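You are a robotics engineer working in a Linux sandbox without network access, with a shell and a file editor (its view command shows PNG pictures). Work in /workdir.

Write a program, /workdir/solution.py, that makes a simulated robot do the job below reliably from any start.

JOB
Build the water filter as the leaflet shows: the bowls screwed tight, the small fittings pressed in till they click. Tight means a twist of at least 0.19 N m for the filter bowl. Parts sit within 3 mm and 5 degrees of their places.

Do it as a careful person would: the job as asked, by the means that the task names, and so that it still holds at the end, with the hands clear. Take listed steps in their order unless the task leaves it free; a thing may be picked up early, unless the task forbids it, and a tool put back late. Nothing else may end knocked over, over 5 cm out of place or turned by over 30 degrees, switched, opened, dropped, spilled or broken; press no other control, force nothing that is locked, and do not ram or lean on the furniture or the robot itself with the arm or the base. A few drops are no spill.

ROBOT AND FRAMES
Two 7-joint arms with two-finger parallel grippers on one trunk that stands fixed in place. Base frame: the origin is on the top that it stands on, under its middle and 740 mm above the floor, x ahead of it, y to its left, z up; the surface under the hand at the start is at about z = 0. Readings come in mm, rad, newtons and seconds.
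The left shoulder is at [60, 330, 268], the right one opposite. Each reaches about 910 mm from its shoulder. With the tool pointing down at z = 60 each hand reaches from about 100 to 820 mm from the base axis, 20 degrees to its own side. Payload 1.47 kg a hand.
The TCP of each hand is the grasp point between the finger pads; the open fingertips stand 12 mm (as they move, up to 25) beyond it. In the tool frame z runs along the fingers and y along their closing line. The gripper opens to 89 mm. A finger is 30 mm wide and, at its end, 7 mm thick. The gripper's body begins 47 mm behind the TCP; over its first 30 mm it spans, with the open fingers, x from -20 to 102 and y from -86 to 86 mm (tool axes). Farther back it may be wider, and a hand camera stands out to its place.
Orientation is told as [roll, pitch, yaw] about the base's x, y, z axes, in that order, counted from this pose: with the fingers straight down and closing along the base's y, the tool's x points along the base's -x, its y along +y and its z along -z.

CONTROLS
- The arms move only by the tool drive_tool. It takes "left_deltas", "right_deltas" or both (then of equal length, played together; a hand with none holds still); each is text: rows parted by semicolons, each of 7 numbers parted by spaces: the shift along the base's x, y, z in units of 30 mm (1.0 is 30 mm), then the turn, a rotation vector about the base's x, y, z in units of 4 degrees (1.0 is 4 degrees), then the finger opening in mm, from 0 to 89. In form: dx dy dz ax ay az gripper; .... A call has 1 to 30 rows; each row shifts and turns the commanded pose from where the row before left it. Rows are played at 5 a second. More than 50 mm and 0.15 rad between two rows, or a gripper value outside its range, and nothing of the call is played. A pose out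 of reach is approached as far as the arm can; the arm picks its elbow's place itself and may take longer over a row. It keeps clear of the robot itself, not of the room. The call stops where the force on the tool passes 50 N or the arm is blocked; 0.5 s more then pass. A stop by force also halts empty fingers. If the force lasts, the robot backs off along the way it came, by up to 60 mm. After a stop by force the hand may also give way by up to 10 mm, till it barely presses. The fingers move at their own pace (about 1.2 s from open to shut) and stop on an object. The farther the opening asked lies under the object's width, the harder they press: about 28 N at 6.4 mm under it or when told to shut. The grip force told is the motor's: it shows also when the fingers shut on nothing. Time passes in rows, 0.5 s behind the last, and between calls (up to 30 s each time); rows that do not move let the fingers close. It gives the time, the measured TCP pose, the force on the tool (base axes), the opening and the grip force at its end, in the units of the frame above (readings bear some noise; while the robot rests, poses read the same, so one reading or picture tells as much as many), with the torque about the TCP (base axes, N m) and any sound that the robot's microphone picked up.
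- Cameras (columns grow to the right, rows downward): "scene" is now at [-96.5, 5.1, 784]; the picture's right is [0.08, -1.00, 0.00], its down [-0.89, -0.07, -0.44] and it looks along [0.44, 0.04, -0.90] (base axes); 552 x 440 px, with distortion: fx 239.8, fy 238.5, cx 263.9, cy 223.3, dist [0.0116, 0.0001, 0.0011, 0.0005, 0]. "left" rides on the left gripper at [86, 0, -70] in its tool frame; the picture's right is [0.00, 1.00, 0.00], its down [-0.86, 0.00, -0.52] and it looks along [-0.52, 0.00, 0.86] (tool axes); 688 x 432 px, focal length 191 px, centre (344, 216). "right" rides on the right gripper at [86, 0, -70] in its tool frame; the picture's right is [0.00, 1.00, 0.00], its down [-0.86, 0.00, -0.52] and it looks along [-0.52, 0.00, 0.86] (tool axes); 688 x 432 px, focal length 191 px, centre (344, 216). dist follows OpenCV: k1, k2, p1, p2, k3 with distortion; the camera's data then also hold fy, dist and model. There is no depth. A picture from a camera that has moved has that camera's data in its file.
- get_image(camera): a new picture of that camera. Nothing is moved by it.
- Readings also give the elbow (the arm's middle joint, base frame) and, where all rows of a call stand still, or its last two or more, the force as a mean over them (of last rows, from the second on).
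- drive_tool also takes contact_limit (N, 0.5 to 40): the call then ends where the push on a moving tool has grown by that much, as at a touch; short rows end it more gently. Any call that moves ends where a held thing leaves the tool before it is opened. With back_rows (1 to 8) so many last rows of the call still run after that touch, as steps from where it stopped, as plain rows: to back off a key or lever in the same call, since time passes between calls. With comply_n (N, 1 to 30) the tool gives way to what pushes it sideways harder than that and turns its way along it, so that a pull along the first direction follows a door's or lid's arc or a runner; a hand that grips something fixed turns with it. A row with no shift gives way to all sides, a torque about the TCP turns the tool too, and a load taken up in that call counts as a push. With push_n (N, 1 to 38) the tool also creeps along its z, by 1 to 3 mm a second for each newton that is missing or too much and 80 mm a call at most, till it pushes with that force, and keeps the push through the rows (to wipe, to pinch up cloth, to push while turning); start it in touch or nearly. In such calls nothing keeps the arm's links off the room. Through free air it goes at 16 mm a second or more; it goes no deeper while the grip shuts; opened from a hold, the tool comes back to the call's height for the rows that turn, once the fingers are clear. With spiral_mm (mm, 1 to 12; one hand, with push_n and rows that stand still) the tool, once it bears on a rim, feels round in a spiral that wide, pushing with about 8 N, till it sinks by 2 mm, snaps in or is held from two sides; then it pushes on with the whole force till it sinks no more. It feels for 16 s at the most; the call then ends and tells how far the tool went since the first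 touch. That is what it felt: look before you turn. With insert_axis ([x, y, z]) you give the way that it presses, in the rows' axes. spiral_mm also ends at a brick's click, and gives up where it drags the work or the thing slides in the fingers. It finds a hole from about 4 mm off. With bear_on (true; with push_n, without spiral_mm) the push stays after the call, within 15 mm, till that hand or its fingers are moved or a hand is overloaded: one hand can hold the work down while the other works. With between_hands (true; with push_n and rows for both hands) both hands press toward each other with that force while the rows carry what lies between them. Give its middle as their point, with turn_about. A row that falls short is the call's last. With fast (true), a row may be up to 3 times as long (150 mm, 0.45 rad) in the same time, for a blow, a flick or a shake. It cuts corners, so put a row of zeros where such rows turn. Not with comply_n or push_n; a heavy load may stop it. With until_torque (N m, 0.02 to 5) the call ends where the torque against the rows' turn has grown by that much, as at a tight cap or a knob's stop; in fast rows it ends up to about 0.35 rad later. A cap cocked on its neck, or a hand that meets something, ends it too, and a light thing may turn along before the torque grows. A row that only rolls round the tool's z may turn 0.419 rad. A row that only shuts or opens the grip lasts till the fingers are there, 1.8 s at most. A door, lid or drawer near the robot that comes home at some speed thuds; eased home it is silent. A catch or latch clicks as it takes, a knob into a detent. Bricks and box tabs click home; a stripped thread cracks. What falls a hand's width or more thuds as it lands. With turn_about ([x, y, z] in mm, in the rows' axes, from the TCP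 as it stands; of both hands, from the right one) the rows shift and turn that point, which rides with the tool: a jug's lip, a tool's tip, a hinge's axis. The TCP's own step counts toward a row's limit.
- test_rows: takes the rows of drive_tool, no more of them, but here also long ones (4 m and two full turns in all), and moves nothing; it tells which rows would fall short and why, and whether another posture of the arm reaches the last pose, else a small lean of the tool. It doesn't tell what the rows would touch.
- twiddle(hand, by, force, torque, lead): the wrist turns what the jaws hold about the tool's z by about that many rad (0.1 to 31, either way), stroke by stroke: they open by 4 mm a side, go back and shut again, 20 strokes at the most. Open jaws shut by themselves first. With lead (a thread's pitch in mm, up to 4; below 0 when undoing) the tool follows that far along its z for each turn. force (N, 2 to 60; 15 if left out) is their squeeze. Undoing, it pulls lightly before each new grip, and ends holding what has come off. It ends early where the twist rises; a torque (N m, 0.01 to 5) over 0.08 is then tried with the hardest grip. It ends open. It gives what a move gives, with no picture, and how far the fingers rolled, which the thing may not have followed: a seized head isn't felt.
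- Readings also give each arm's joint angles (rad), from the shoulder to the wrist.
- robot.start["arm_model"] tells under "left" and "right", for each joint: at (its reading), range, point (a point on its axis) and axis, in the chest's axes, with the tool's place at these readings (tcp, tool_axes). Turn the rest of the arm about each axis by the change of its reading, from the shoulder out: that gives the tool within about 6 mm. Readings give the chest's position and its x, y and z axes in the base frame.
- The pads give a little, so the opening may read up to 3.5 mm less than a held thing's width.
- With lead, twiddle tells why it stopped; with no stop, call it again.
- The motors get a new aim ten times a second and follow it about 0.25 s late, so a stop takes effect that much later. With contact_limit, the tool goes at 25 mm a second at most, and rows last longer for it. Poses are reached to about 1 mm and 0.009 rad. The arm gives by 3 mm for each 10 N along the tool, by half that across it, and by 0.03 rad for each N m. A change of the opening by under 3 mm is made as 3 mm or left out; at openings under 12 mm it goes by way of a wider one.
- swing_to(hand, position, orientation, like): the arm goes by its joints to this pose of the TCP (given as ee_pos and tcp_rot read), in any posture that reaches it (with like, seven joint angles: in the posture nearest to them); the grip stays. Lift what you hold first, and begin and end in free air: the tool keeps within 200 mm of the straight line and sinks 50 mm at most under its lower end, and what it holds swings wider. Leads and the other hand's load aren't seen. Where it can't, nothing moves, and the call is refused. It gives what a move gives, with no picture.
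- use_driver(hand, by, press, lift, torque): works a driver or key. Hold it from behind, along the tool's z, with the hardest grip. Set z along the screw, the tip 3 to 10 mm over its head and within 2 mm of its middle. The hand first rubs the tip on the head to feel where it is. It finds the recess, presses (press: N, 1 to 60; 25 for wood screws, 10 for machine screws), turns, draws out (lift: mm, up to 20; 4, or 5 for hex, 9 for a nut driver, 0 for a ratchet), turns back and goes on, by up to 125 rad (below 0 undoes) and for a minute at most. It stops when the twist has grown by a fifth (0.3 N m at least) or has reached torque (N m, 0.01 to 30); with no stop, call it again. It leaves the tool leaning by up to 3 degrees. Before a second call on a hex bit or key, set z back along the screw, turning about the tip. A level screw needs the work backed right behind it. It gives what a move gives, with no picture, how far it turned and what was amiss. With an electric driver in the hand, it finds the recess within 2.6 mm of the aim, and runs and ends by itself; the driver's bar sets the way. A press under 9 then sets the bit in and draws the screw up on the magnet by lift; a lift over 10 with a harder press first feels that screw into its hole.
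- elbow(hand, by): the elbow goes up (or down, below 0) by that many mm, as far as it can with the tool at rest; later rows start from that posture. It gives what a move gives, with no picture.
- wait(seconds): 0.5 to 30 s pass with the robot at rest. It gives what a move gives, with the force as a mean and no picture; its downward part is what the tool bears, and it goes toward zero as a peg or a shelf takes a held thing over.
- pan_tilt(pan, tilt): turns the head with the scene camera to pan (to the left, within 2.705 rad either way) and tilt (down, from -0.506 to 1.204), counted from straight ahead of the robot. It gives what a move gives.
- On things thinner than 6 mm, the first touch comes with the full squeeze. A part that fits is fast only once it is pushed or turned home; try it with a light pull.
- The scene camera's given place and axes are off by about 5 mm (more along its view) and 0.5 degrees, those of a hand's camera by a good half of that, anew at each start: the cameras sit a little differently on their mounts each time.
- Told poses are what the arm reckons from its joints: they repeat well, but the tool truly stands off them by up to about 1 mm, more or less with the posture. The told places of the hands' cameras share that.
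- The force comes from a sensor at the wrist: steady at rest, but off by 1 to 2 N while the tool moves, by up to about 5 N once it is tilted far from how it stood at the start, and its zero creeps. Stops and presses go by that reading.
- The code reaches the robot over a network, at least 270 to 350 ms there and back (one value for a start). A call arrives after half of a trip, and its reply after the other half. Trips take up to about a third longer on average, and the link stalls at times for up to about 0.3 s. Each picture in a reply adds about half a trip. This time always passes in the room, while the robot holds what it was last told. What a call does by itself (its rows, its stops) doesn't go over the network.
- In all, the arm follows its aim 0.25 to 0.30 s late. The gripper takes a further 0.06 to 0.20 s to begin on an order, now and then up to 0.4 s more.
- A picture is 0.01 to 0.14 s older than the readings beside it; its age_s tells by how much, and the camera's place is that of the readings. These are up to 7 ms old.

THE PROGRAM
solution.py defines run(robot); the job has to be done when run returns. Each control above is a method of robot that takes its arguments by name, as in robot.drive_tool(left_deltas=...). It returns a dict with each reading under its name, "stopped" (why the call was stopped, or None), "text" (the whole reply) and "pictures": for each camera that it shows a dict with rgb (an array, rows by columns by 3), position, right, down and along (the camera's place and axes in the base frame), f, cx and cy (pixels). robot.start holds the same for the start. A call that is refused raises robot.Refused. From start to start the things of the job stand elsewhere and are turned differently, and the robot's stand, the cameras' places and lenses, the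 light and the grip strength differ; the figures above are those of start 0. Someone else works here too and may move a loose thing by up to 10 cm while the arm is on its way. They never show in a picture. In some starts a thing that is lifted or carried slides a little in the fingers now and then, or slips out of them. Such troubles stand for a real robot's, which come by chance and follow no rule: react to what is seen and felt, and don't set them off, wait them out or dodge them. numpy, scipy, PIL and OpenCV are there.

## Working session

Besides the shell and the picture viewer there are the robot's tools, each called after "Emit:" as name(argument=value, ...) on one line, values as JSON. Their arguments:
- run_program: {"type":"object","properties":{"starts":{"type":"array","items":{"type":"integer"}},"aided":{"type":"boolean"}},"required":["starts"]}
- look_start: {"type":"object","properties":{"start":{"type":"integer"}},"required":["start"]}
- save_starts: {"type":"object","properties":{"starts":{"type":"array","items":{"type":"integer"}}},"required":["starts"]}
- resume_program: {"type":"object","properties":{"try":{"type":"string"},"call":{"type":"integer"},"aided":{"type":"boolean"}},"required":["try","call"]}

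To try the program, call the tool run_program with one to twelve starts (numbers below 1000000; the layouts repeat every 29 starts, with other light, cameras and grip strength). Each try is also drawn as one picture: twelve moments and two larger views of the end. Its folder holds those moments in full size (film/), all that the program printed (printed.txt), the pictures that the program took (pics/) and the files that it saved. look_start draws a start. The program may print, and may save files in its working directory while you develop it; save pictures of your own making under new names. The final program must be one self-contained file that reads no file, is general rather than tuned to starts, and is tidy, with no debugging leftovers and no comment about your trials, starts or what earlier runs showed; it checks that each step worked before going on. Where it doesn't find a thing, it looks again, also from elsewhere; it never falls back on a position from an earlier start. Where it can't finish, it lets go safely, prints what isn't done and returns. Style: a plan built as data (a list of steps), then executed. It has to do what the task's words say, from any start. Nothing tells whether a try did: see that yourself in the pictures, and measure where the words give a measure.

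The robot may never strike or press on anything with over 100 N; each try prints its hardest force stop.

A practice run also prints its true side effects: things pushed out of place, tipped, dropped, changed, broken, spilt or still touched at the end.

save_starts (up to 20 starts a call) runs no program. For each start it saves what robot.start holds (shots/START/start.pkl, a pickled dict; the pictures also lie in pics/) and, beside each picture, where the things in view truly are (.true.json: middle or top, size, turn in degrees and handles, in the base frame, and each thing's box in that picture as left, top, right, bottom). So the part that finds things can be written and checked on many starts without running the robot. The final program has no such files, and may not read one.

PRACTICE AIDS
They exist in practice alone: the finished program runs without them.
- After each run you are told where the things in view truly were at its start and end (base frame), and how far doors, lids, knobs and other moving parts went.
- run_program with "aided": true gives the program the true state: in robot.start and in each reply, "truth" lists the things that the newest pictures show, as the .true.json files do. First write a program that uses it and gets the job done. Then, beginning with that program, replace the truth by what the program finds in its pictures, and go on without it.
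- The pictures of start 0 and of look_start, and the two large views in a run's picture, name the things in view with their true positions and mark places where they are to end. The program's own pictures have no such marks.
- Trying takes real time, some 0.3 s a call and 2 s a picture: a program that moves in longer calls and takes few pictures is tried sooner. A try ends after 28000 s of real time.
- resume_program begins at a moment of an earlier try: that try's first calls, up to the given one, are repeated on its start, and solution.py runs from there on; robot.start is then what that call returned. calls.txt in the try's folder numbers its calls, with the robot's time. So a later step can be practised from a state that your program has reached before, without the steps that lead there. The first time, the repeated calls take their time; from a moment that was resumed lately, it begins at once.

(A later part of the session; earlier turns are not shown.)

```bash
cd /workdir; sed -n 14,85p src/b_robot.py; cat src/e_motion.py src/f_bench.py
```

```text
    (5, -65, 0, 935, 44), (5, -101, 0, 940, 45), (5, -101, 0, 980, 43)], float)
UPPER_ARM, FOREARM, WRIST = ARM_BALLS[:, 0] <= 2, ARM_BALLS[:, 0] >= 4, ARM_BALLS[:, 0] >= 5
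SEEDS = np.array([(side * a, -0.5, -side * b, 2.1, -side * c, 1.3, 0) for side in (-1, 1) for a, b, c in
                  ((0.1, 0.1, 0), (0.6, 0.5, 0.3), (1.3, 0.9, 0.7), (0.3, 0.9, -0.8), (0, 0, 1.6))])
# The hand out to the side and the shoulder's bulge turned away from the work.
PARKED = np.array([-2.7, -0.1, 1.0, 1.95, 0.1, 1.55, 0])
# Balls (x, y, z, radius) that cover a gripper at any opening, in the tool frame.
HAND_BALLS = np.array([(0, 0, 0, 30), (0, 0, -130, 50), (92, 0, -75, 27), (55, 0, -106, 18), (-38, 0, -102, 37)]
                      + [(x, side * y, z, radius) for side in (-1, 1) for x, y, z, radius in
                         ((12, 51, 11, 16), (-12, 51, 11, 16), (0, 52, -15, 24), (0, 66, -48, 28), (0, 36, -90, 44))], float)
# The robot keeps its grippers out of these cylinders (low, high, radius) round the foot of each arm.
GUARDS = ((0, 15, 63), (15, 250, 72), (22, 110, 79), (35, 95, 84))


def hand_clearance(tools, obstacles):
    """How far the gripper, at any opening, keeps from the obstacles at each of its poses."""
    return (obstacles.distance(apply(tools, HAND_BALLS[:, :3]), 110.0) - HAND_BALLS[:, 3]).min(-1)


def tool_turn(roll=0.0, pitch=0.0, yaw=0.0):
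    return Rotation.from_euler("xyz", [roll, pitch, yaw]).as_matrix() @ TOOL_DOWN


def fingertip(gap):
    """How far the fingertips stand beyond the TCP at this opening."""
    return np.sqrt(55.0 ** 2 - (gap / 2 - 9) ** 2) - 29.9


def pads(gap):
    """The ends of the fingers in the tool frame."""
    tip, half = fingertip(gap), gap / 2
    return joined(block((-15, 15), (side * half, side * (half + 7.5)), (tip - 38, tip), BLACK)
                  + block((-11, 11), (side * (half + 7), side * (half + 13)), (tip - 40, tip - 9), BLACK) for side in (-1, 1))


def finger_links(gap):
    tip, half = fingertip(gap), gap / 2
    crank = np.arcsin((half - 9) / 55) + 0.41
    pieces = []
    for side in (-1, 1):
        root, bend = (0, side * (half + 11), tip - 44), (0, side * (half + 22), tip - 56)
        knee = (0, side * (35 + 50 * np.sin(crank)), -91 + 50 * np.cos(crank))
        pieces += [rod(np.add(root, 17 * X), np.subtract(root, 17 * X), 8, BLACK), rod(root, (0, side * 20, -76), 9, BLACK),
                   rod(root, bend, 8, BLACK), rod(bend, knee, 8, BLACK), rod(knee, (0, side * 35, -91), 8, BLACK)]
    return joined(pieces)


def fingers(gap):
    return pads(gap) + finger_links(gap)


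# The open fingertips as the hand's camera sees them; they tell where the camera truly sits.
OPEN_TIPS = joined(block((-13.27, 13.27), (side * 44.21, side * 46.21), (-25, 10.83), BLACK)
                   + block((-14.44, 14.44), (side * 46.21, side * 52.65), (-26, 12.25), BLACK)
                   + block((-14.44, 14.44), (side * 50.21, side * 53.56), (-26, 0), BLACK) for side in (-1, 1))
PALM = joined([block((-20, 20), (-50, 50), (-80, -47)), block((-29, 29), (-51, 51), (-115, -70)), post(-160, -105, 43),
               block((-57, -28), (-19, 19), (-135, -79)), rod((82, 0, -88), (34, 0, -120), 8),
               block((-14, 14), (-16, 16), (-26, 0)).at(pose((85, 0, -69), CAMERA_MOUNT[:3, :3] @ rot(Z * np.pi / 2)))])


@cache
def hand_body(shut, wide):
    """Clustered balls over the gripper as its fingers move between two openings, with an allowance round the palm."""
    tips, palm, beads = pads(shut).skin(10.0), PALM.skin(17.0), finger_links(wide).beads()
    tips, palm = np.vstack([pads(wide).skin(10.0), tips[tips[:, 2] > fingertip(shut) - 1]]), palm[PALM.distance(palm) > -0.5]
    return (clustered(np.vstack([tips, beads[:, :3]]), np.r_[np.zeros(len(tips)), beads[:, 3] + 2], 70.0)
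            + clustered(palm, 7.0, 110.0))


class Arm:
    """Kinematics of one arm, for many postures (n, 7) at once."""

# ---------------------------------------------------------------------------------------------------- moving

class Body:
    """The robot: passes orders on and keeps the newest readings."""

    def __init__(self, robot):
        self.robot, self.readings = robot, dict(robot.start)
        self.hands = [Hand(self, name, arm) for name, arm in arms_of(robot.start).items()]
        self.active, self.sounds = self.hands[0], []
        self.frame = MAST + joined(hand.arm.column for hand in self.hands)
        self.guards = MAST + joined(hand.arm.guard for hand in self.hands)

    def call(self, control, **arguments):
        try:
            reply = getattr(self.robot, control)(**arguments)
        except self.robot.Refused as refusal:
            raise Refusal(f"{control} was refused: {refusal}") from None
        self.readings.update(reply)
        self.sounds += re.findall(r"snap|pop", " ".join(re.findall(r"heard:.*", reply["text"])))
        return reply

    def other(self, hand):
        return self.hands[hand is self.hands[0]]


class Hand:
    """One arm with its gripper and its camera."""

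    def __init__(self, body, name, arm):
        self.body, self.name, self.arm = body, name, arm
        self.side = np.sign(arm.foot[1])
        self.opening, self.loaded, self.mount, self.failures = OPEN, False, None, []

    def _reading(self, key):
        return np.asarray(self.body.readings[f"{self.name}_{key}"], float)

    tool = property(lambda self: pose(self._reading("ee_pos"), tool_turn(*self._reading("tcp_rot"))))
    joints = property(lambda self: self._reading("joint angles"))
    gap = property(lambda self: float(self._reading("finger_gap")))
    force = property(lambda self: self._reading("ft_force"))
    moment = property(lambda self: self._reading("moment"))
    holding = property(lambda self: self.gap > self.opening + 3 and self._reading("gripper_force") > 10)

    def surroundings(self):
        """The rest of the robot."""
        other = self.body.other(self)
        return self.body.frame + other.arm.solids(other.joints)

    def in_sight(self):
        """The rest of the robot, with the other gripper as it looks."""
        other = self.body.other(self)
        return self.body.frame + other.arm.solids(other.joints)[:len(ARM_BALLS)] + (fingers(other.gap) + PALM).at(other.tool)

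    def look(self):
        """A view from the hand at rest."""
        self.body.call("wait", seconds=0.5)
        picture = self.body.call("get_image", camera=self.name)["pictures"][self.name]
        robot = (fingers(self.gap) + PALM[:2]).at(self.tool) + self.arm.solids(self.joints)[:8] + self.in_sight()
        return View(picture, self.tool @ (CAMERA_MOUNT if self.mount is None else self.mount), robot)

    def calibrate(self, views):
        """Finds how the camera sits from its views of the open fingers, and corrects these views."""
        self.mount = mount_from([View(view.picture, CAMERA_MOUNT, finger_links(OPEN)) for view in views])
        for view in views:
            view.frame = view.frame @ inverse(CAMERA_MOUNT) @ self.mount

    def drive(self, path, **options):
        """Plays poses as rows, counted from the tool's present pose; says what stopped them, if anything."""
        path = np.concatenate([[self.tool], path])
        shifts, turns = np.diff(path[:, :3, 3], axis=0), rotvec(path[1:, :3, :3] @ np.swapaxes(path[:-1, :3, :3], 1, 2))
        rows = [" ".join(f"{value:.4f}" for value in (*shift / 30, *turn / (4 * DEG), self.opening)) for shift, turn in zip(shifts, turns)]
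        for first in range(0, len(rows), 30):
            reply = self.body.call("drive_tool", **{f"{self.name}_deltas": ";".join(rows[first:first + 30])}, **options)
            if self.loaded and not self.holding:
                self.loaded = False
                raise Trouble(f"the {self.name} hand has lost what it held")
            if reply["stopped"] or "out of reach" in reply["text"]:
                return reply["stopped"] or "out of reach"
        return ""

    def travel(self, *poses, step=25.0):
        """Goes through free air by straight legs."""
        if self.drive(through([self.tool, *poses], step=step)) or np.linalg.norm((self.tool - poses[-1])[:3, 3]) > 12:
            raise Trouble(f"the {self.name} hand did not arrive")

    def creep(self, *poses, limit=4.0, step=2.0):
        """Goes slowly by straight legs till the push has grown by the limit; says what stopped it, if anything."""
        return self.drive(through([self.tool, *poses], step=step), contact_limit=limit)

    def grip(self, opening):
        self.opening, self.loaded = float(np.clip(opening, 0, OPEN)), False
        self.drive([self.tool])
        self.loaded = self.holding

    def swing(self, goal, obstacles):
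        """Takes the empty hand to a posture by its joints, round the obstacles; where a way is refused, by another."""
        for refused in range(4):
            if (corners := next(islice(self.routes(goal, obstacles), 3 * refused, None), None)) is None:
                break
            with suppress(Refusal):
                for start, end in pairwise(corners):
                    for joints in np.linspace(start, end, int(np.abs(end - start)[:6].max() / 0.9) + 2)[1:]:
                        self._swing_to(joints)
                return
        raise Trouble(f"no free way for the {self.name} arm")

    def _swing_to(self, joints):
        target = self.arm.tools(joints[None])[0]
        angles = Rotation.from_matrix(target[:3, :3] @ TOOL_DOWN).as_euler("xyz")
        reply = self.body.call("swing_to", hand=self.name, position=target[:3, 3].tolist(), orientation=angles.tolist(), like=joints.tolist())
        if reply["stopped"]:
            raise Trouble(f"the swing was stopped: {reply['stopped']}")

    def park(self, obstacles):
        if np.abs(self.joints - PARKED)[:6].max() > 0.25:
            self.swing(np.r_[PARKED[:6], self.joints[6]], obstacles + self.surroundings())

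    def routes(self, goal, obstacles):
        """Chains of postures from the present one to the goal between which the joints can turn evenly."""
        start, chance = self.joints, np.random.default_rng(int(self.body.readings["time"]))
        needed = min(22.0, self.arm.clearance(np.array([start, goal]), obstacles, True).min() - 3)

        def free(a, b):
            return self.arm.clearance(np.linspace(a, b, int(np.abs(b - a).max() / 0.06) + 2), obstacles, True).min() >= needed

        if free(start, goal):
            yield start, goal
        scatter = chance.normal(size=(300, 7)) * np.linspace(0.15, 0.8, 300)[:, None] * (1, 1, 1, 1, 1, 1, 0.5)
        stops, firsts, lasts = start + chance.random((300, 1)) * (goal - start) + scatter, [], []
        for stop in stops[(self.arm.room(stops) > 0.15) & (self.arm.clearance(stops, obstacles, True) > 30)]:
            first, last = free(start, stop), free(stop, goal)
            if first and last:
                yield start, stop, goal
            firsts, lasts = firsts + [stop] * int(first), lasts + [stop] * int(last)
        for first, last in sorted(product(firsts, lasts), key=lambda pair: np.abs(pair[0] - pair[1]).max())[:150]:
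            if free(first, last):
                yield start, first, last, goal

    def go_to(self, targets, obstacles):
        """Swings to the handiest of some poses."""
        choices = self.arm.postures(targets)[0]
        if len(choices):
            choices = choices[self.arm.clearance(choices, obstacles, True) > 20]
        effort = self.arm.strain(choices) + 0.15 * np.abs(choices - self.joints).sum(1)
        for goal in choices[np.argsort(effort)[:6]]:
            if any(self.routes(goal, obstacles)):
                return self.swing(goal, obstacles)
        raise Trouble(f"the {self.name} hand cannot get there")
# ---------------------------------------------------------------------------------------------------- what is known

ON_THE_TABLE = firmness((30, 30, 0.05), (0.0005, 0.0005, 0.2))
HOLDER_FLOOR, HOLDER_PIVOT = 9.5, 7 * Z
HOLDER_LEANS = np.vstack([np.zeros(3), 7 * DEG * yawed(UPRIGHT, 8) @ X])


@dataclass(eq=False)
class Part:
    """A part: its pose if that is known, its pose in the base's frame once it is mounted, and what has been learnt of it."""
    name: str
    kind: Kind
    pose: np.ndarray = None
    seat: np.ndarray = None
    clicked: bool = False
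    screwed: float = 0.0
    missed: bool = False
    certain: bool = False
    doubted: list = field(default_factory=list)

    def doubts(self, place):
        """How often the part has turned out not to be in about this pose."""
        return sum(self.kind.apart(place, wrong) < 12 for wrong in self.doubted)

    def stands_at(self, seat):
        off = (apply(self.pose, [self.kind.middle]) - apply(seat, [self.kind.middle]))[0]
        upright = abs(self.pose[2, 2]) if self.kind.reversible else self.pose[2, 2]
        return np.hypot(*off[:2]) < 4 and -11 < off[2] < 4 and upright > 0.99


class Bench:
    """Where the board, the base, the leaflet and the parts are, as last seen."""

    def __init__(self, parts):
        self.parts = parts
        self.board = self.base = self.leaflet = None

    def loose(self):
        return [part for part in self.parts if part.seat is None]

    def put_base(self, base):
        self.base = base
        for part in self.parts:
            if part.seat is not None:
                part.pose = base @ part.seat

    def solids(self, without=None):
        """All that is known, as it looks, but for the thing at the given pose."""
        fixed = [(TABLE, np.eye(4)), (BOARD_SHAPE, self.board), (BASE_SHAPE, self.base), (LEAFLET_SHAPE, self.leaflet)]
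        things = fixed + [(part.kind.shape, part.pose) for part in self.parts]
        return joined(shape.at(place) for shape, place in things if place is not None and place is not without)

    def obstacles(self, without=None, margin=1.0, flat=True):
        """All that must not be touched, loose things enlarged by a margin; flat takes in the table and the board."""
        things = [(HOLDER_POSTS.grown(margin), self.board), (WALL, self.board), (BASE_BULK, self.base),
                  (LEAFLET_BULK.grown(1 + 9 * margin), self.leaflet)] + [(TABLE, np.eye(4)), (BOARD_BULK, self.board)] * flat
        things += [(part.kind.shape.grown(margin * (3 if part.seat is None else 1)), part.pose) for part in self.parts if part is not without]
        return joined(shape.at(place) for shape, place in things if place is not None)

    def floor(self, places):
        """The height of the flat top under places."""
        height = np.zeros(places.shape[:-1])
        for frame, half, top in ((self.board, (130, 330), 8), (self.base, (48, 165), 40)):
            if frame is not None:
                height[(np.abs((places[..., :2] - frame[:2, 3]) @ frame[:2, :2]) < half).all(-1)] = top
        return height

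    def floors(self, spot=None):
        """The flat tops under the cells of the evidence, and NaN away from the spot or, without one, from the work."""
        cells = np.stack(np.meshgrid(*map(np.arange, Evidence.COUNT[:2]), indexing="ij"), -1)
        places = Evidence.CORNER[:2] + cells * Evidence.CELL[:2]
        if spot is not None:
            near = np.linalg.norm(places - spot[:2], axis=-1) < 90
        else:
            near = self.board is None or (np.abs((places - self.board[:2, 3]) @ self.board[:2, :2]) < (360, 560)).all(-1)
        return np.where(near, self.floor(places), np.nan)

    def holders(self, kind, leans=(np.zeros(3),)):
        """The poses in which a part of this kind would stand, or lean, in the board's holders."""
        turns, flat = [UPRIGHT] if kind.round else yawed(UPRIGHT, 24), shifted(self.board, -self.board[2, 3] * Z)
        return [flat @ pose((*place, HOLDER_FLOOR), turn) @ turned(np.eye(4), lean, HOLDER_PIVOT)
                for place, turn, lean in product(HOLDERS, turns, leans) if kind.fits_holder]

    def sockets(self, kind):
        """The poses in which a part of this kind would stand in the base's sockets."""
        places, turns = (RED_SOCKET, BLUE_SOCKET, SPOUT_SOCKET), yawed(UPRIGHT, 1 if kind.round else 24)
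        return [self.base @ pose((*place, 35), turn) for place, turn in product(places, turns) if kind.fits_holder]

    def in_holder(self, frame):
        return frame[2, 2] > 0.95 and HOLDER_POSTS.at(self.board).distance(frame[:3, 3] + HOLDER_PIVOT) < -3

    def rested(self, kind, frame):
        """The pose near this one in which the part would be at rest, or None where it must lean on something else."""
        if self.in_holder(frame):
            offsets = HOLDER_POSTS.at(self.board).frames[:, :3, 3] - apply(frame, [HOLDER_PIVOT])
            return shifted(frame, (*min(offsets[:, :2], key=np.linalg.norm), HOLDER_FLOOR - frame[2, 3]))
        centre, tilt = apply(frame, [kind.centre])[0], np.zeros(3)
        skin = apply(frame, kind.skin) - centre
        skin = skin[skin[:, 2] < skin[:, 2].min() + 22]
        for step in np.array([2.7, 0.9, 0.3, 0.1]) * DEG:
            tilts = tilt + step * np.array(list(product(range(-2, 3), range(-2, 3), [0])))
            points = skin @ np.swapaxes(rot(tilts), 1, 2)
            heights = (self.floor(points[..., :2] + centre[:2]) - points[..., 2]).max(1)
            best = (heights + 1.5 * np.linalg.norm(tilts, axis=1)).argmin()
            tilt, drop = tilts[best], centre[2] - heights[best]
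        return shifted(turned(frame, tilt, centre), -drop * Z) if abs(drop) < 5 and np.abs(tilt).max() < 7.9 * DEG else None

    def find_fixtures(self, evidence):
        """Finds the base, the board and the leaflet; those that are not seen stay as they were known."""
        views, mounted = evidence.views, joined(part.kind.shape.at(part.seat) for part in self.parts if part.seat is not None)
        marks = BASE_MARKS[mounted.distance(BASE_MARKS.frames[:, :3, 3]) > 5] + mounted[mounted.colours < CHROME]
        guesses = evidence.guesses(pattern_of(marks), yawed(UPRIGHT, 144), np.full(144, 8), 0 * self.floors(), count=2)
        self.put_base(self._best(BASE_SHAPE, self.base, guesses, views, 0.5))
        if self.base is None:
            return
        beige = cv2.morphologyEx((evidence.grid(BEIGE, [2])[..., 2] > 110).astype(np.uint8), cv2.MORPH_OPEN, np.ones((5, 5)))
        patches = [Evidence.CORNER[:2] + line[:, 0, ::-1] * Evidence.CELL[:2] for line in cv2.findContours(beige, cv2.RETR_EXTERNAL, 2)[0]]
        patches = [patch for patch in patches if np.linalg.norm(patch - self.base[:2, 3], axis=1).min() < 180]
        if patches:
            middle, _, angle = cv2.minAreaRect(np.concatenate(patches).astype(np.float32))
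            turn = min(yawed(rot(angle * DEG * Z), 4), key=lambda turn: angle_between(turn[:, 0], self.base[:3, 0]))
            self.board = self._best(BOARD_SHAPE, self.board, [pose((*middle, 0), turn)], views, 0.4)
        evidence.explain(BASE_FEATURES.at(self.base) + mounted[mounted.colours != GLASS].at(self.base))
        guesses = evidence.guesses(LEAFLET_PATTERN, yawed(UPRIGHT, 61, 1.2), np.zeros(61), self.floors(), count=3)
        self.leaflet = self._best(LEAFLET_SHAPE, self.leaflet, guesses, views, 0.3)
        if self.leaflet is not None:
            evidence.explain(LEAFLET_SHAPE.at(self.leaflet))

    def _best(self, shape, known, guesses, views, needed):
        fits = [fit(shape, guess, views, self.solids(known), ON_THE_TABLE, (10, 5, 3, 2), np.zeros(3))
                for guess in [known] * (known is not None) + guesses]
        best = max(fits, key=lambda one: one.match, default=None)
        return best.pose if best and best.match > needed else known

    def find_parts(self, evidence):
        """Finds the loose parts: first those that are still where they were, then the others, then any that has come off."""
        for part in self.loose():
            if part.pose is not None:
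                self._accept(part, self.refit(part, part.pose, evidence.views), evidence, part.kind.sure - 0.1)
        for part in self.loose():
            if part.pose is None:
                self._accept(part, self._search(part, evidence), evidence, 0.3)
        covered = [tuple(part.seat[:2, 3]) for part in self.parts if part.kind is BOWL and part.seat is not None]
        for part in self.parts:
            if part.seat is not None and tuple(part.seat[:2, 3]) not in covered and self.refit(part, part.pose, evidence.views).match < 0.3:
                if (found := self._search(part, evidence)) and found.match > part.kind.sure:
                    part.seat, part.clicked = None, False
                    self._accept(part, found, evidence, 0.0)

    def find_closely(self, part, evidence):
        """Finds a part anew in views from near by, also where it leans on something; if it is not there, it is lost."""
        others = joined(other.kind.shape.at(other.pose) for other in self.parts if other is not part and other.pose is not None)
        evidence.explain(BASE_FEATURES.at(self.base) + others[others.colours != GLASS])
        believed = part.pose
        self._accept(part, self._search(part, evidence, believed), evidence, 0.6 * part.kind.sure + 0.05)
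        part.certain = True
        part.doubted += [believed] * (part.pose is None)

    def _search(self, part, evidence, near=None):
        """The most likely fit of a part, anywhere or near a pose; poses that have been doubted count for less."""
        kind, views = part.kind, evidence.views
        floors = self.floors(None if near is None else apply(near, [kind.middle])[0])
        fits = [] if near is None else [self.refit(part, near, views)]
        upright = self.holders(kind, HOLDER_LEANS) + self.sockets(kind)
        for turns in (kind.rests,) if near is None else (kind.rests, kind.leans):
            guesses = evidence.guesses(kind.pattern, turns, [-kind.lowest(turn) for turn in turns], floors, upright, 14)
            for number, guess in enumerate(guesses):
                if number < 7 or all(one.match < kind.sure for one in fits):
                    found = self.refit(part, guess, views)
                    fits += [found] * self._in_view(part, found.pose, views)
            if any(one.match > kind.sure for one in fits):
                break
        return max(fits, key=lambda one: one.match - 0.12 * part.doubts(one.pose), default=None)

    def _in_view(self, part, place, views):
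        """Whether a part in this pose would be at least half open to one of the cameras."""
        points, scene = apply(place, part.kind.marks), self.solids(part.pose)
        return any((scene.cast(view.eye, points - view.eye)[0] > 0.98).mean() > 0.5 for view in best_views(views, points.mean(0)))

    def _accept(self, part, found, evidence, needed):
        shape = part.kind.shape
        part.pose = self.settle(part, found, evidence.views) if found and found.match > needed else None
        if part.pose is not None:
            part.certain = found.match > part.kind.sure - 0.05 and not part.doubts(part.pose)
            evidence.explain(shape[shape.colours != GLASS].at(part.pose))

    def refit(self, part, guess, views, firm=firmness((15, 15, 5), (0.15, 0.15, 0.4)), reaches=(6, 4, 2), pivot=None):
        """Fits a part near the guess."""
        if len(views) > 1:
            views = best_views(views, apply(guess, [part.kind.middle])[0])
        return fit(part.kind.shape, guess, views, self.solids(part.pose), firm, reaches, part.kind.middle if pivot is None else pivot)

    def settle(self, part, found, views):
        """The pose of a fit, put at rest where the views agree with that."""
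        rest = self.rested(part.kind, found.pose)
        if rest is None:
            return found.pose
        if self.in_holder(rest):
            again = self.refit(part, rest, views, firmness((1, 1, 0.05), (0.1, 0.1, 0.2)), (6, 4, 2), HOLDER_PIVOT)
        else:
            again = self.refit(part, rest, views, firmness((5, 5, 0.05), (0.002, 0.002, 0.2)), (4, 2))
        return again.pose if again.match > found.match - 0.25 else found.pose
```

```bash
cd /workdir; cat src/g_plan.py
```

```text
# ---------------------------------------------------------------------------------------------------- planning a move

MOST_LEAN, DROOP = 66 * DEG, 15.0
# Lines in the tool frame along which the hand's camera sees well past the fingers.
SIGHT_LINES = unit(np.array([(-0.4, 0, 1), (-0.2, 1, 1), (-0.2, -1, 1)]))
Grasps = namedtuple("Grasps", "frames widths costs groups")
# A place where a part can rest: its like poses there, what each (hand, grasp, pose) costs, and what going there costs.
Station = namedtuple("Station", "poses costs toll")
Move = namedtuple("Move", "hand start goal grasp width posture hover across")


@cache
def grasps_of(kind):
    """Tool poses in the part's frame that hold it; those of one group differ only by a shift."""
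    found = []
    leans = np.array([0, 15, 30, 38, 45, 52, 60, 75, 90, 105, 120, 135, 150, 165]) * DEG
    leans = np.r_[leans, np.pi] if kind.round else np.r_[leans, np.pi, -leans[1:]]
    for group, (hold, lean, flip) in enumerate(product(kind.holds, leans, (1, -1))):
        line, tip = np.linspace(hold.start, hold.end, 24), fingertip(hold.width)
        length, axis = np.linalg.norm(line[-1] - line[0]), unit(line[-1] - line[0])
        beside = cross(hold.closing, axis)
        way = np.sin(lean) * beside - np.cos(lean) * axis
        turn = np.column_stack([cross(flip * hold.closing, way), flip * hold.closing, way])
        # A grasp is placed by how far the pads' foremost corners reach across the line and along it.
        ahead, onward = beside * np.sign(np.sin(lean) + 1e-6), axis * np.sign(way @ axis - 1e-6)
        corners = np.array([(-15, 0, tip), (15, 0, tip)]) @ turn.T
        acrosses = np.r_[hold.depth - 1.6, hold.depth - 4, 15] if abs(np.sin(lean)) < 0.1 else hold.depth - np.array([1.6, 3.2, 5, 7, 9.3, 12, -3, -7])
        alongs = np.arange(-length / 2, length / 2 + 22, max(2.5, length / 10))
        reaches = np.array(list(product(acrosses, alongs))) - ((corners @ ahead).max(), (corners @ onward).max())
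        frames = pose(line.mean(0) + reaches @ (ahead, onward), turn)
        x, _, z = np.moveaxis(apply(inverse(frames), line), 2, 0)
        inset = np.minimum(np.minimum(15 - np.abs(x), tip - z), z - tip + 31)
        deepest = inset.max(1)
        covered = (inset > np.minimum(deepest - 1, 0.5)[:, None]).mean(1) * length
        lever = np.linalg.norm(frames[:, :3, 3] + (tip - 14) * way - kind.middle, axis=1)
        costs = 0.9 * (1 - np.minimum(covered / min(length, 28), 1)) + 0.03 * (15 - deepest) + 3 * np.exp(-deepest / 2.5) + lever / 150
        good = np.flatnonzero((covered >= hold.needed) & (deepest > -2))
        hand = (PALM + finger_links(hold.width)).grown(3) + pads(hold.width + 3)
        good, kept = good[hand.clearance(inverse(frames[good]), kind.body, 1.0) > 0], []
        for k in good[np.argsort(costs[good])]:
            if not (reaches[kept] < reaches[k] + 0.1).all(1).any():
                kept.append(k)
        found += [(frames[k], hold.width, costs[k] + hold.toll + 2 * (turn[:, 0] @ hold.blind > 0), group) for k in kept]
    return Grasps(*map(np.array, zip(*found)))


def pushes_of(kind, place, way, height):
    """Tool poses in the part's frame from which the shut fingertips, at that height, can push it along a level way."""
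    behind, tips, frames = apply(place, [kind.centre]) - np.arange(10, 90, 2.5)[:, None] * way, pads(0).skin(10.0), []
    leans = [np.zeros(3)] + [lean * side for lean in (20 * DEG, 40 * DEG, 60 * DEG) for side in yawed(UPRIGHT, 8) @ way]
    for lean, heading in product(leans, yawed(UPRIGHT, 4) @ way):
        turn = rot(lean) @ axes_along(-Z, heading)
        tools = inverse(place) @ pose((behind - fingertip(0) * turn[:, 2]) * (1, 1, 0) + (height - (tips @ turn[2]).min()) * Z, turn)
        frames += list(tools[kind.shape.clearance(tools, hand_body(0, 0), 4.0) > 3.5][:1])
    return Grasps(np.array(frames), np.zeros(len(frames)), np.zeros(len(frames)), np.arange(len(frames)))


def sweep(start, end, centre, spin, behind):
    """Tool poses from start to end at the start's height, while lean and heading change evenly; spin adds full turns.

    The point that far behind the TCP goes on an arc round the centre.
    """
    leans = [least_turn(-Z, frame[:3, 2]) for frame in (start, end)]
    first, last = (rot(-lean) @ frame[:3, :3] for lean, frame in zip(leans, (start, end)))
    heading, share = rotvec(last @ first.T)[2] + 2 * np.pi * spin, np.linspace(0, 1, 241)[:, None]
    turns = rot(leans[0] + share * (leans[1] - leans[0])) @ rot(share * heading * Z) @ first
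    near, far = (np.log(complex(*(frame[:2, 3] - behind * frame[:2, 2] - centre[:2]))) for frame in (start, end))
    arc = np.exp(near + share * (far - near))
    places = np.hstack([centre[:2] + np.hstack([arc.real, arc.imag]) + behind * turns[:, :2, 2], start[2, 3] + 0 * share])
    pace = np.maximum(np.linalg.norm(np.diff(places, axis=0), axis=1) / 25, (abs(heading) + np.linalg.norm(leans[1] - leans[0])) / 240 / 0.115)
    marks = np.linspace(0, pace.sum(), int(pace.sum()) + 2)[1:]
    return pose(places, turns)[np.minimum(np.searchsorted(np.cumsum(pace), marks) + 1, 240)]


def at_height(frame, height):
    return shifted(frame, (height - frame[2, 3]) * Z)


def clear_above(tool, obstacles, robot):
    """Two poses that lead from the tool's to where the open hand can swing: straight up, and then ahead of the robot."""
    shifts = np.array(sorted(product(range(0, 120, 20), [0], range(60, 270, 15)), key=lambda shift: 2 * shift[0] + shift[2]))
    above, ahead = (shifted(np.tile(tool, (len(shifts), 1, 1)), shifts * axes) for axes in (Z, X + Z))
    best = np.minimum(hand_clearance(above, obstacles), hand_clearance(ahead, obstacles + robot)).clip(max=26).argmax()
    return above[best], ahead[best]


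def stand_off(tool, shape, width):
    """The hand round a part, drawn back along its fingers as far as it must be to go straight up past that part."""
    for back in (0, 15, 25, 35, 45):
        place = shifted(tool, -back * tool[:3, 2])
        if shape.clearance(line_of_poses(place, shifted(place, 100 * Z), 5), hand_body(width + 10, width + 10), 1.0).min() > 0:
            break
    return place


def viewpoints(points, scene, eyes):
    """Tool poses from which the camera sees much of the points, and from other sides than the eyes do; the best first."""
    middle, rated = points.mean(0), []
    for heading, dip, distance in product(yawed(UPRIGHT, 12), (25 * DEG, 50 * DEG), (190, 280)):
        way = heading @ (np.cos(dip), 0, -np.sin(dip))
        eye = middle - distance * way
        seen = cross(points - middle, way) * (scene.cast(eye, points - eye)[0] > 0.98)[:, None]
        novelty = min((np.linalg.norm(cross(way, unit(middle - other))) for other in eyes), default=1.0)
        worth = np.linalg.svd(seen, compute_uv=False)[:2].prod() * (0.1 + novelty) / np.sqrt(distance)
        for line in SIGHT_LINES:
            level = heading @ rot(-np.arctan2(line[1], -line[0]) * Z) @ TOOL_DOWN
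            turn = rot(least_turn(level @ line, way)) @ level
            rated.append((worth, pose(eye - turn @ CAMERA_MOUNT[:3, 3], turn)))
    return np.array([tool for _, tool in sorted(rated, key=lambda entry: -entry[0])])


class Planner:
    """Finds the grasps, postures and ways by which the hands can take one part elsewhere."""

    def __init__(self, body, bench, part, margin=1.0):
        self.body, self.bench, self.part, self.play = body, bench, part, 4 + 3 * margin
        self.grasps, self.things, self.guards = grasps_of(part.kind), bench.obstacles(part, margin), body.guards.grown(4 * margin - 4)
        self.parked = [other.arm.solids(PARKED) for other in body.hands[::-1]]
        self.obstacles = [self.things + body.frame + parked.grown(5) for parked in self.parked]
        self.start = self.station(part.kind.alike(part.pose), 0.0)

    def station(self, poses, toll):
        """Rates the grasps at like poses by their lean, their nearness to other things, the arm's reach and past trouble."""
        tools = poses[None] @ self.grasps.frames[:, None]
        leans, wrists = np.arccos(np.clip(-tools[..., 2, 2], -1, 1)), tools[..., :3, 3] - 270 * tools[..., :3, 2]
        costs = np.array([hand.arm.awkwardness(wrists) for hand in self.body.hands])
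        gaps, wanted = np.zeros(leans.shape), (leans < MOST_LEAN) & np.isfinite(costs).any(0)
        for width in np.unique(self.grasps.widths):
            some = wanted & (self.grasps.widths == width)[:, None]
            gaps[some] = (self.things + self.guards).clearance(tools[some], hand_body(width, width + self.play), 8.0)
        free = gaps > 0.9
        costs[:, ~free] = np.inf
        tools, wrists = tools[free], wrists[free]
        for own, hand, obstacles, parked in zip(costs, self.body.hands, self.obstacles, self.parked):
            room = obstacles.distance(wrists + 30 * tools[:, :3, 2], 130.0) - 50
            own[free] += np.where((room > 8) & (hand_clearance(tools, parked) > 13), np.exp(-np.maximum(room, 0) / 25), np.inf)
            for failed in hand.failures:
                own[free] += 0.8 * np.exp(-(((tools - failed)[:, :3, 2:] / (0.4, 70)) ** 2).sum((1, 2)))
        return Station(poses, costs + 0.3 * leans + 0.2 * leans ** 2 + 1.2 * np.exp(-np.maximum(gaps, 0) / 2.5) + self.grasps.costs[:, None] / 2, toll)

    def spots(self):
        """Places on a flat top with room round them, the best first."""
        kind, places = self.part.kind, np.array(list(product(np.arange(140, 470, 15.0), np.arange(-500, 501, 15.0))))
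        radius = np.linalg.norm(kind.skin - kind.middle, axis=1).max() + 12
        floors = self.bench.floor(places[:, None] + radius * yawed(UPRIGHT, 12)[:, :2, 0])
        spots = np.column_stack([places, floors[:, 0]])[(np.ptp(floors, axis=1) == 0) & (floors[:, 0] < 20)]
        gaps = (self.bench.obstacles(self.part, flat=False) + self.body.frame).distance(spots + 20 * Z, radius + 65)
        worth = gaps - 0.05 * np.linalg.norm(spots - self.part.pose[:3, 3], axis=1) - 0.2 * np.abs(spots[:, 0] - 340) - 0.05 * np.abs(spots[:, 1])
        worth[gaps < radius + 8] = -np.inf
        while np.isfinite(worth).any():
            best = spots[worth.argmax()]
            yield best
            worth[np.linalg.norm(spots - best, axis=1) < 130] = -np.inf

    def stands(self):
        """Stations in which the part stands upright, on a flat top or in a free holder."""
        kind = self.part.kind
        if not kind.fits_holder:
            return [self.station(kind.alike(kind.resting(UPRIGHT, spot))[:24], 1.0) for spot in islice(self.spots(), 4)]
        others = joined(part.kind.shape.at(part.pose) for part in self.bench.parts if part is not self.part and part.pose is not None)
        return [self.station(kind.alike(one), 1.4) for one in self.bench.holders(kind) if others.distance(one[:3, 3] + 20 * Z) > 25]

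    def beds(self, slant=0.0):
        """Stations in which the part lies on a flat top, or is let fall flat from a slant."""
        kind = self.part.kind
        turns = (ROLLED if kind.round else FLAT)[::2] @ rot(slant * X)
        return [self.station(kind.resting(turn, spot)[None], 1.4 + 2 * slant) for spot in islice(self.spots(), 3) for turn in turns]

    def towards(self, seat):
        """The first move on the best way to the seat, or None; further stations are tried while the way is poor."""
        stations = [self.start, self.station(self.part.kind.alike(seat)[:24], 1.0)]
        for more, most in ((list, 3.3), (self.stands, 6.0), (self.beds, np.inf)):
            stations += more()
            if move := self._first_move(stations, [1], most):
                return move
        return None

    def aside(self):
        """A move that sets the part down at least a hand's width away, or None."""
        far = [one for one in self.stands() + self.beds() + self.beds(30 * DEG) if np.linalg.norm((one.poses[0] - self.part.pose)[:3, 3]) > 110]
        return self._first_move([self.start] + far, range(1, len(far) + 1), np.inf) if far else None

    def nudge(self):
        """A move in which the shut fingers push the part to where it has more room, or None."""
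        kind, place = self.part.kind, self.part.pose
        walls, centre = self.bench.obstacles(self.part, 0.0, flat=False) + self.guards, apply(place, [kind.centre])[0]
        floor, steps = self.bench.floor(centre[None])[0], np.linspace(0, 60, 5)[:, None]
        for way in sorted(yawed(UPRIGHT, 16) @ X, key=lambda way: -walls.distance(centre + 60 * way, 150.0) - 15 * way[0]):
            places = shifted(np.tile(place, (len(steps), 1, 1)), steps * way)
            gaps = walls.clearance(shifted(places, 3 * Z), kind.body, 1.0)
            if gaps.min() < min(gaps[0], 1.0) - 0.5 or self.bench.floor(centre + 1.4 * steps * way).max() > floor:
                continue
            self.grasps = pushes_of(kind, place, way, self.bench.floor(centre - 0.7 * steps * way).max() + 3.5)
            stations = [self.station(one[None], 1.0) for one in places]
            stations[0].costs[...] = np.max([station.costs for station in stations], 0)
            if move := self._first_move([stations[0], stations[-1]], [1], np.inf):
                return move
        return None

    def _first_move(self, stations, ends, most):
        """Works out the cheapest chain of moves from the first station to one of the ends, learning from those that fail."""
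        moves = {}
        for _ in range(60):
            least = np.array([station.costs.min(2).ravel() for station in stations], np.float32)
            steps = np.array([(row + least).min(1) for row in least]) + [station.toll for station in stations]
            totals, before = dijkstra(steps, indices=0, return_predecessors=True)
            end = min(ends, key=totals.__getitem__)
            if totals[end] >= most:
                return None
            while (leg := (before[end], end)) in moves and leg[0]:
                end = leg[0]
            if leg in moves:
                self.total = totals[ends[0]]
                return moves[leg]
            if move := self._try(stations[leg[0]], stations[leg[1]]):
                moves[leg] = move
        return None

    def _try(self, source, target):
        """Works out the cheapest move between two stations; where that fails, it is made dearer."""
        totals = source.costs.min(2) + target.costs.min(2) + 0.2 * np.array([[hand is not self.body.active] for hand in self.body.hands])
        side, number = np.unravel_index(totals.argmin(), totals.shape)
        hand, grasp, group = self.body.hands[side], self.grasps.frames[number], self.grasps.groups == self.grasps.groups[number]
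        alike = np.einsum("aij,bij->ab", source.poses[:, :3, :3], target.poses[:, :3, :3])
        totals = source.costs[side, number, :, None] + target.costs[side, number] - 0.05 * alike
        ends = list(zip((source, target), np.unravel_index(totals.argmin(), totals.shape)))
        for station, k in ends:
            joints = hand.arm.postures([station.poses[k] @ grasp])[0]
            if not len(joints) or hand.arm.clearance(joints, self.obstacles[side]).max() < 8:
                station.costs[side, group, k] = np.inf
                return None
        move = self._worked_out(side, *(station.poses[k] for station, k in ends), grasp, self.grasps.widths[number])
        for station, k in ends * (move is None):
            station.costs[side, group, k] += 0.3
        return move

    def _worked_out(self, side, start, goal, grasp, width):
        """The move with its heights and the arm's first posture, or None where there is no free way."""
        hand, obstacles, kind = self.body.hands[side], self.obstacles[side], self.part.kind
        arm, pick, place = hand.arm, start @ grasp, goal @ grasp
        before, after = (stand_off(at @ grasp, kind.shape.at(at), width) for at in (start, goal))
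        (above, hover), leave = (clear_above(tool, self.things + kind.shape.at(at), self.body.frame + self.parked[side])
                                 for tool, at in ((before, start), (after, goal)))
        legs = np.concatenate([through([hover, above, before, pick], step=12), through([place, after, *leave], step=12)])
        if (self.things + self.guards).clearance(legs, hand_body(width, width + self.play), 1.0).min() < 0.8:
            self.why = "vertical"
            return None
        starts = arm.postures([hover])[0]
        heading = rotvec(sweep(pick, place, arm.foot, 0, 0)[0, :3, :3] @ pick[:3, :3].T)[2]
        self.why = "carry"
        for spin, behind in product((0, -np.sign(heading)), (0, 270)):
            level = sweep(pick, place, arm.foot, spin, behind)
            for lift in max(place[2, 3] - pick[2, 3] + 15, 0) + np.arange(30, 200, 15):
                across = shifted(np.concatenate([[pick], level]), lift * Z)
                if (obstacles.clearance(across @ inverse(grasp), kind.body, 17.0).min() > 16
                        and obstacles.clearance(across, hand_body(width, width), 11.0).min() > 10
                        and self.guards.clearance(across, hand_body(width, width), 1.0).min() > 0):
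                    break
            else:
                continue
            across = shifted(across, DROOP * Z)
            path = np.concatenate([through([hover, above, before, pick, across[0]], step=30), across[1:],
                                   through([across[-1], place, after, *leave], step=30)])
            self.why = "limits"
            if hand_clearance(path, self.parked[side]).min() < 13:
                continue
            passed, fine = arm.follow(starts, path)
            self.why = "follow"
            if fine.any():
                passed = passed[fine]
                self.why = "armgap"
                gaps = arm.clearance(passed.reshape(-1, 7), obstacles).reshape(len(passed), -1).min(1)
                effort = arm.strain(passed).max(1) + 2 * np.exp(-gaps / 15) + 0.03 * np.abs(starts[fine] - hand.joints).sum(1)
                best = np.where(gaps > 8, effort, np.inf).argmin()
                if gaps[best] > 8:
                    self.why = "ok"
                    return Move(hand, start, goal, grasp, width, starts[fine][best], hover, across)
        return None
```

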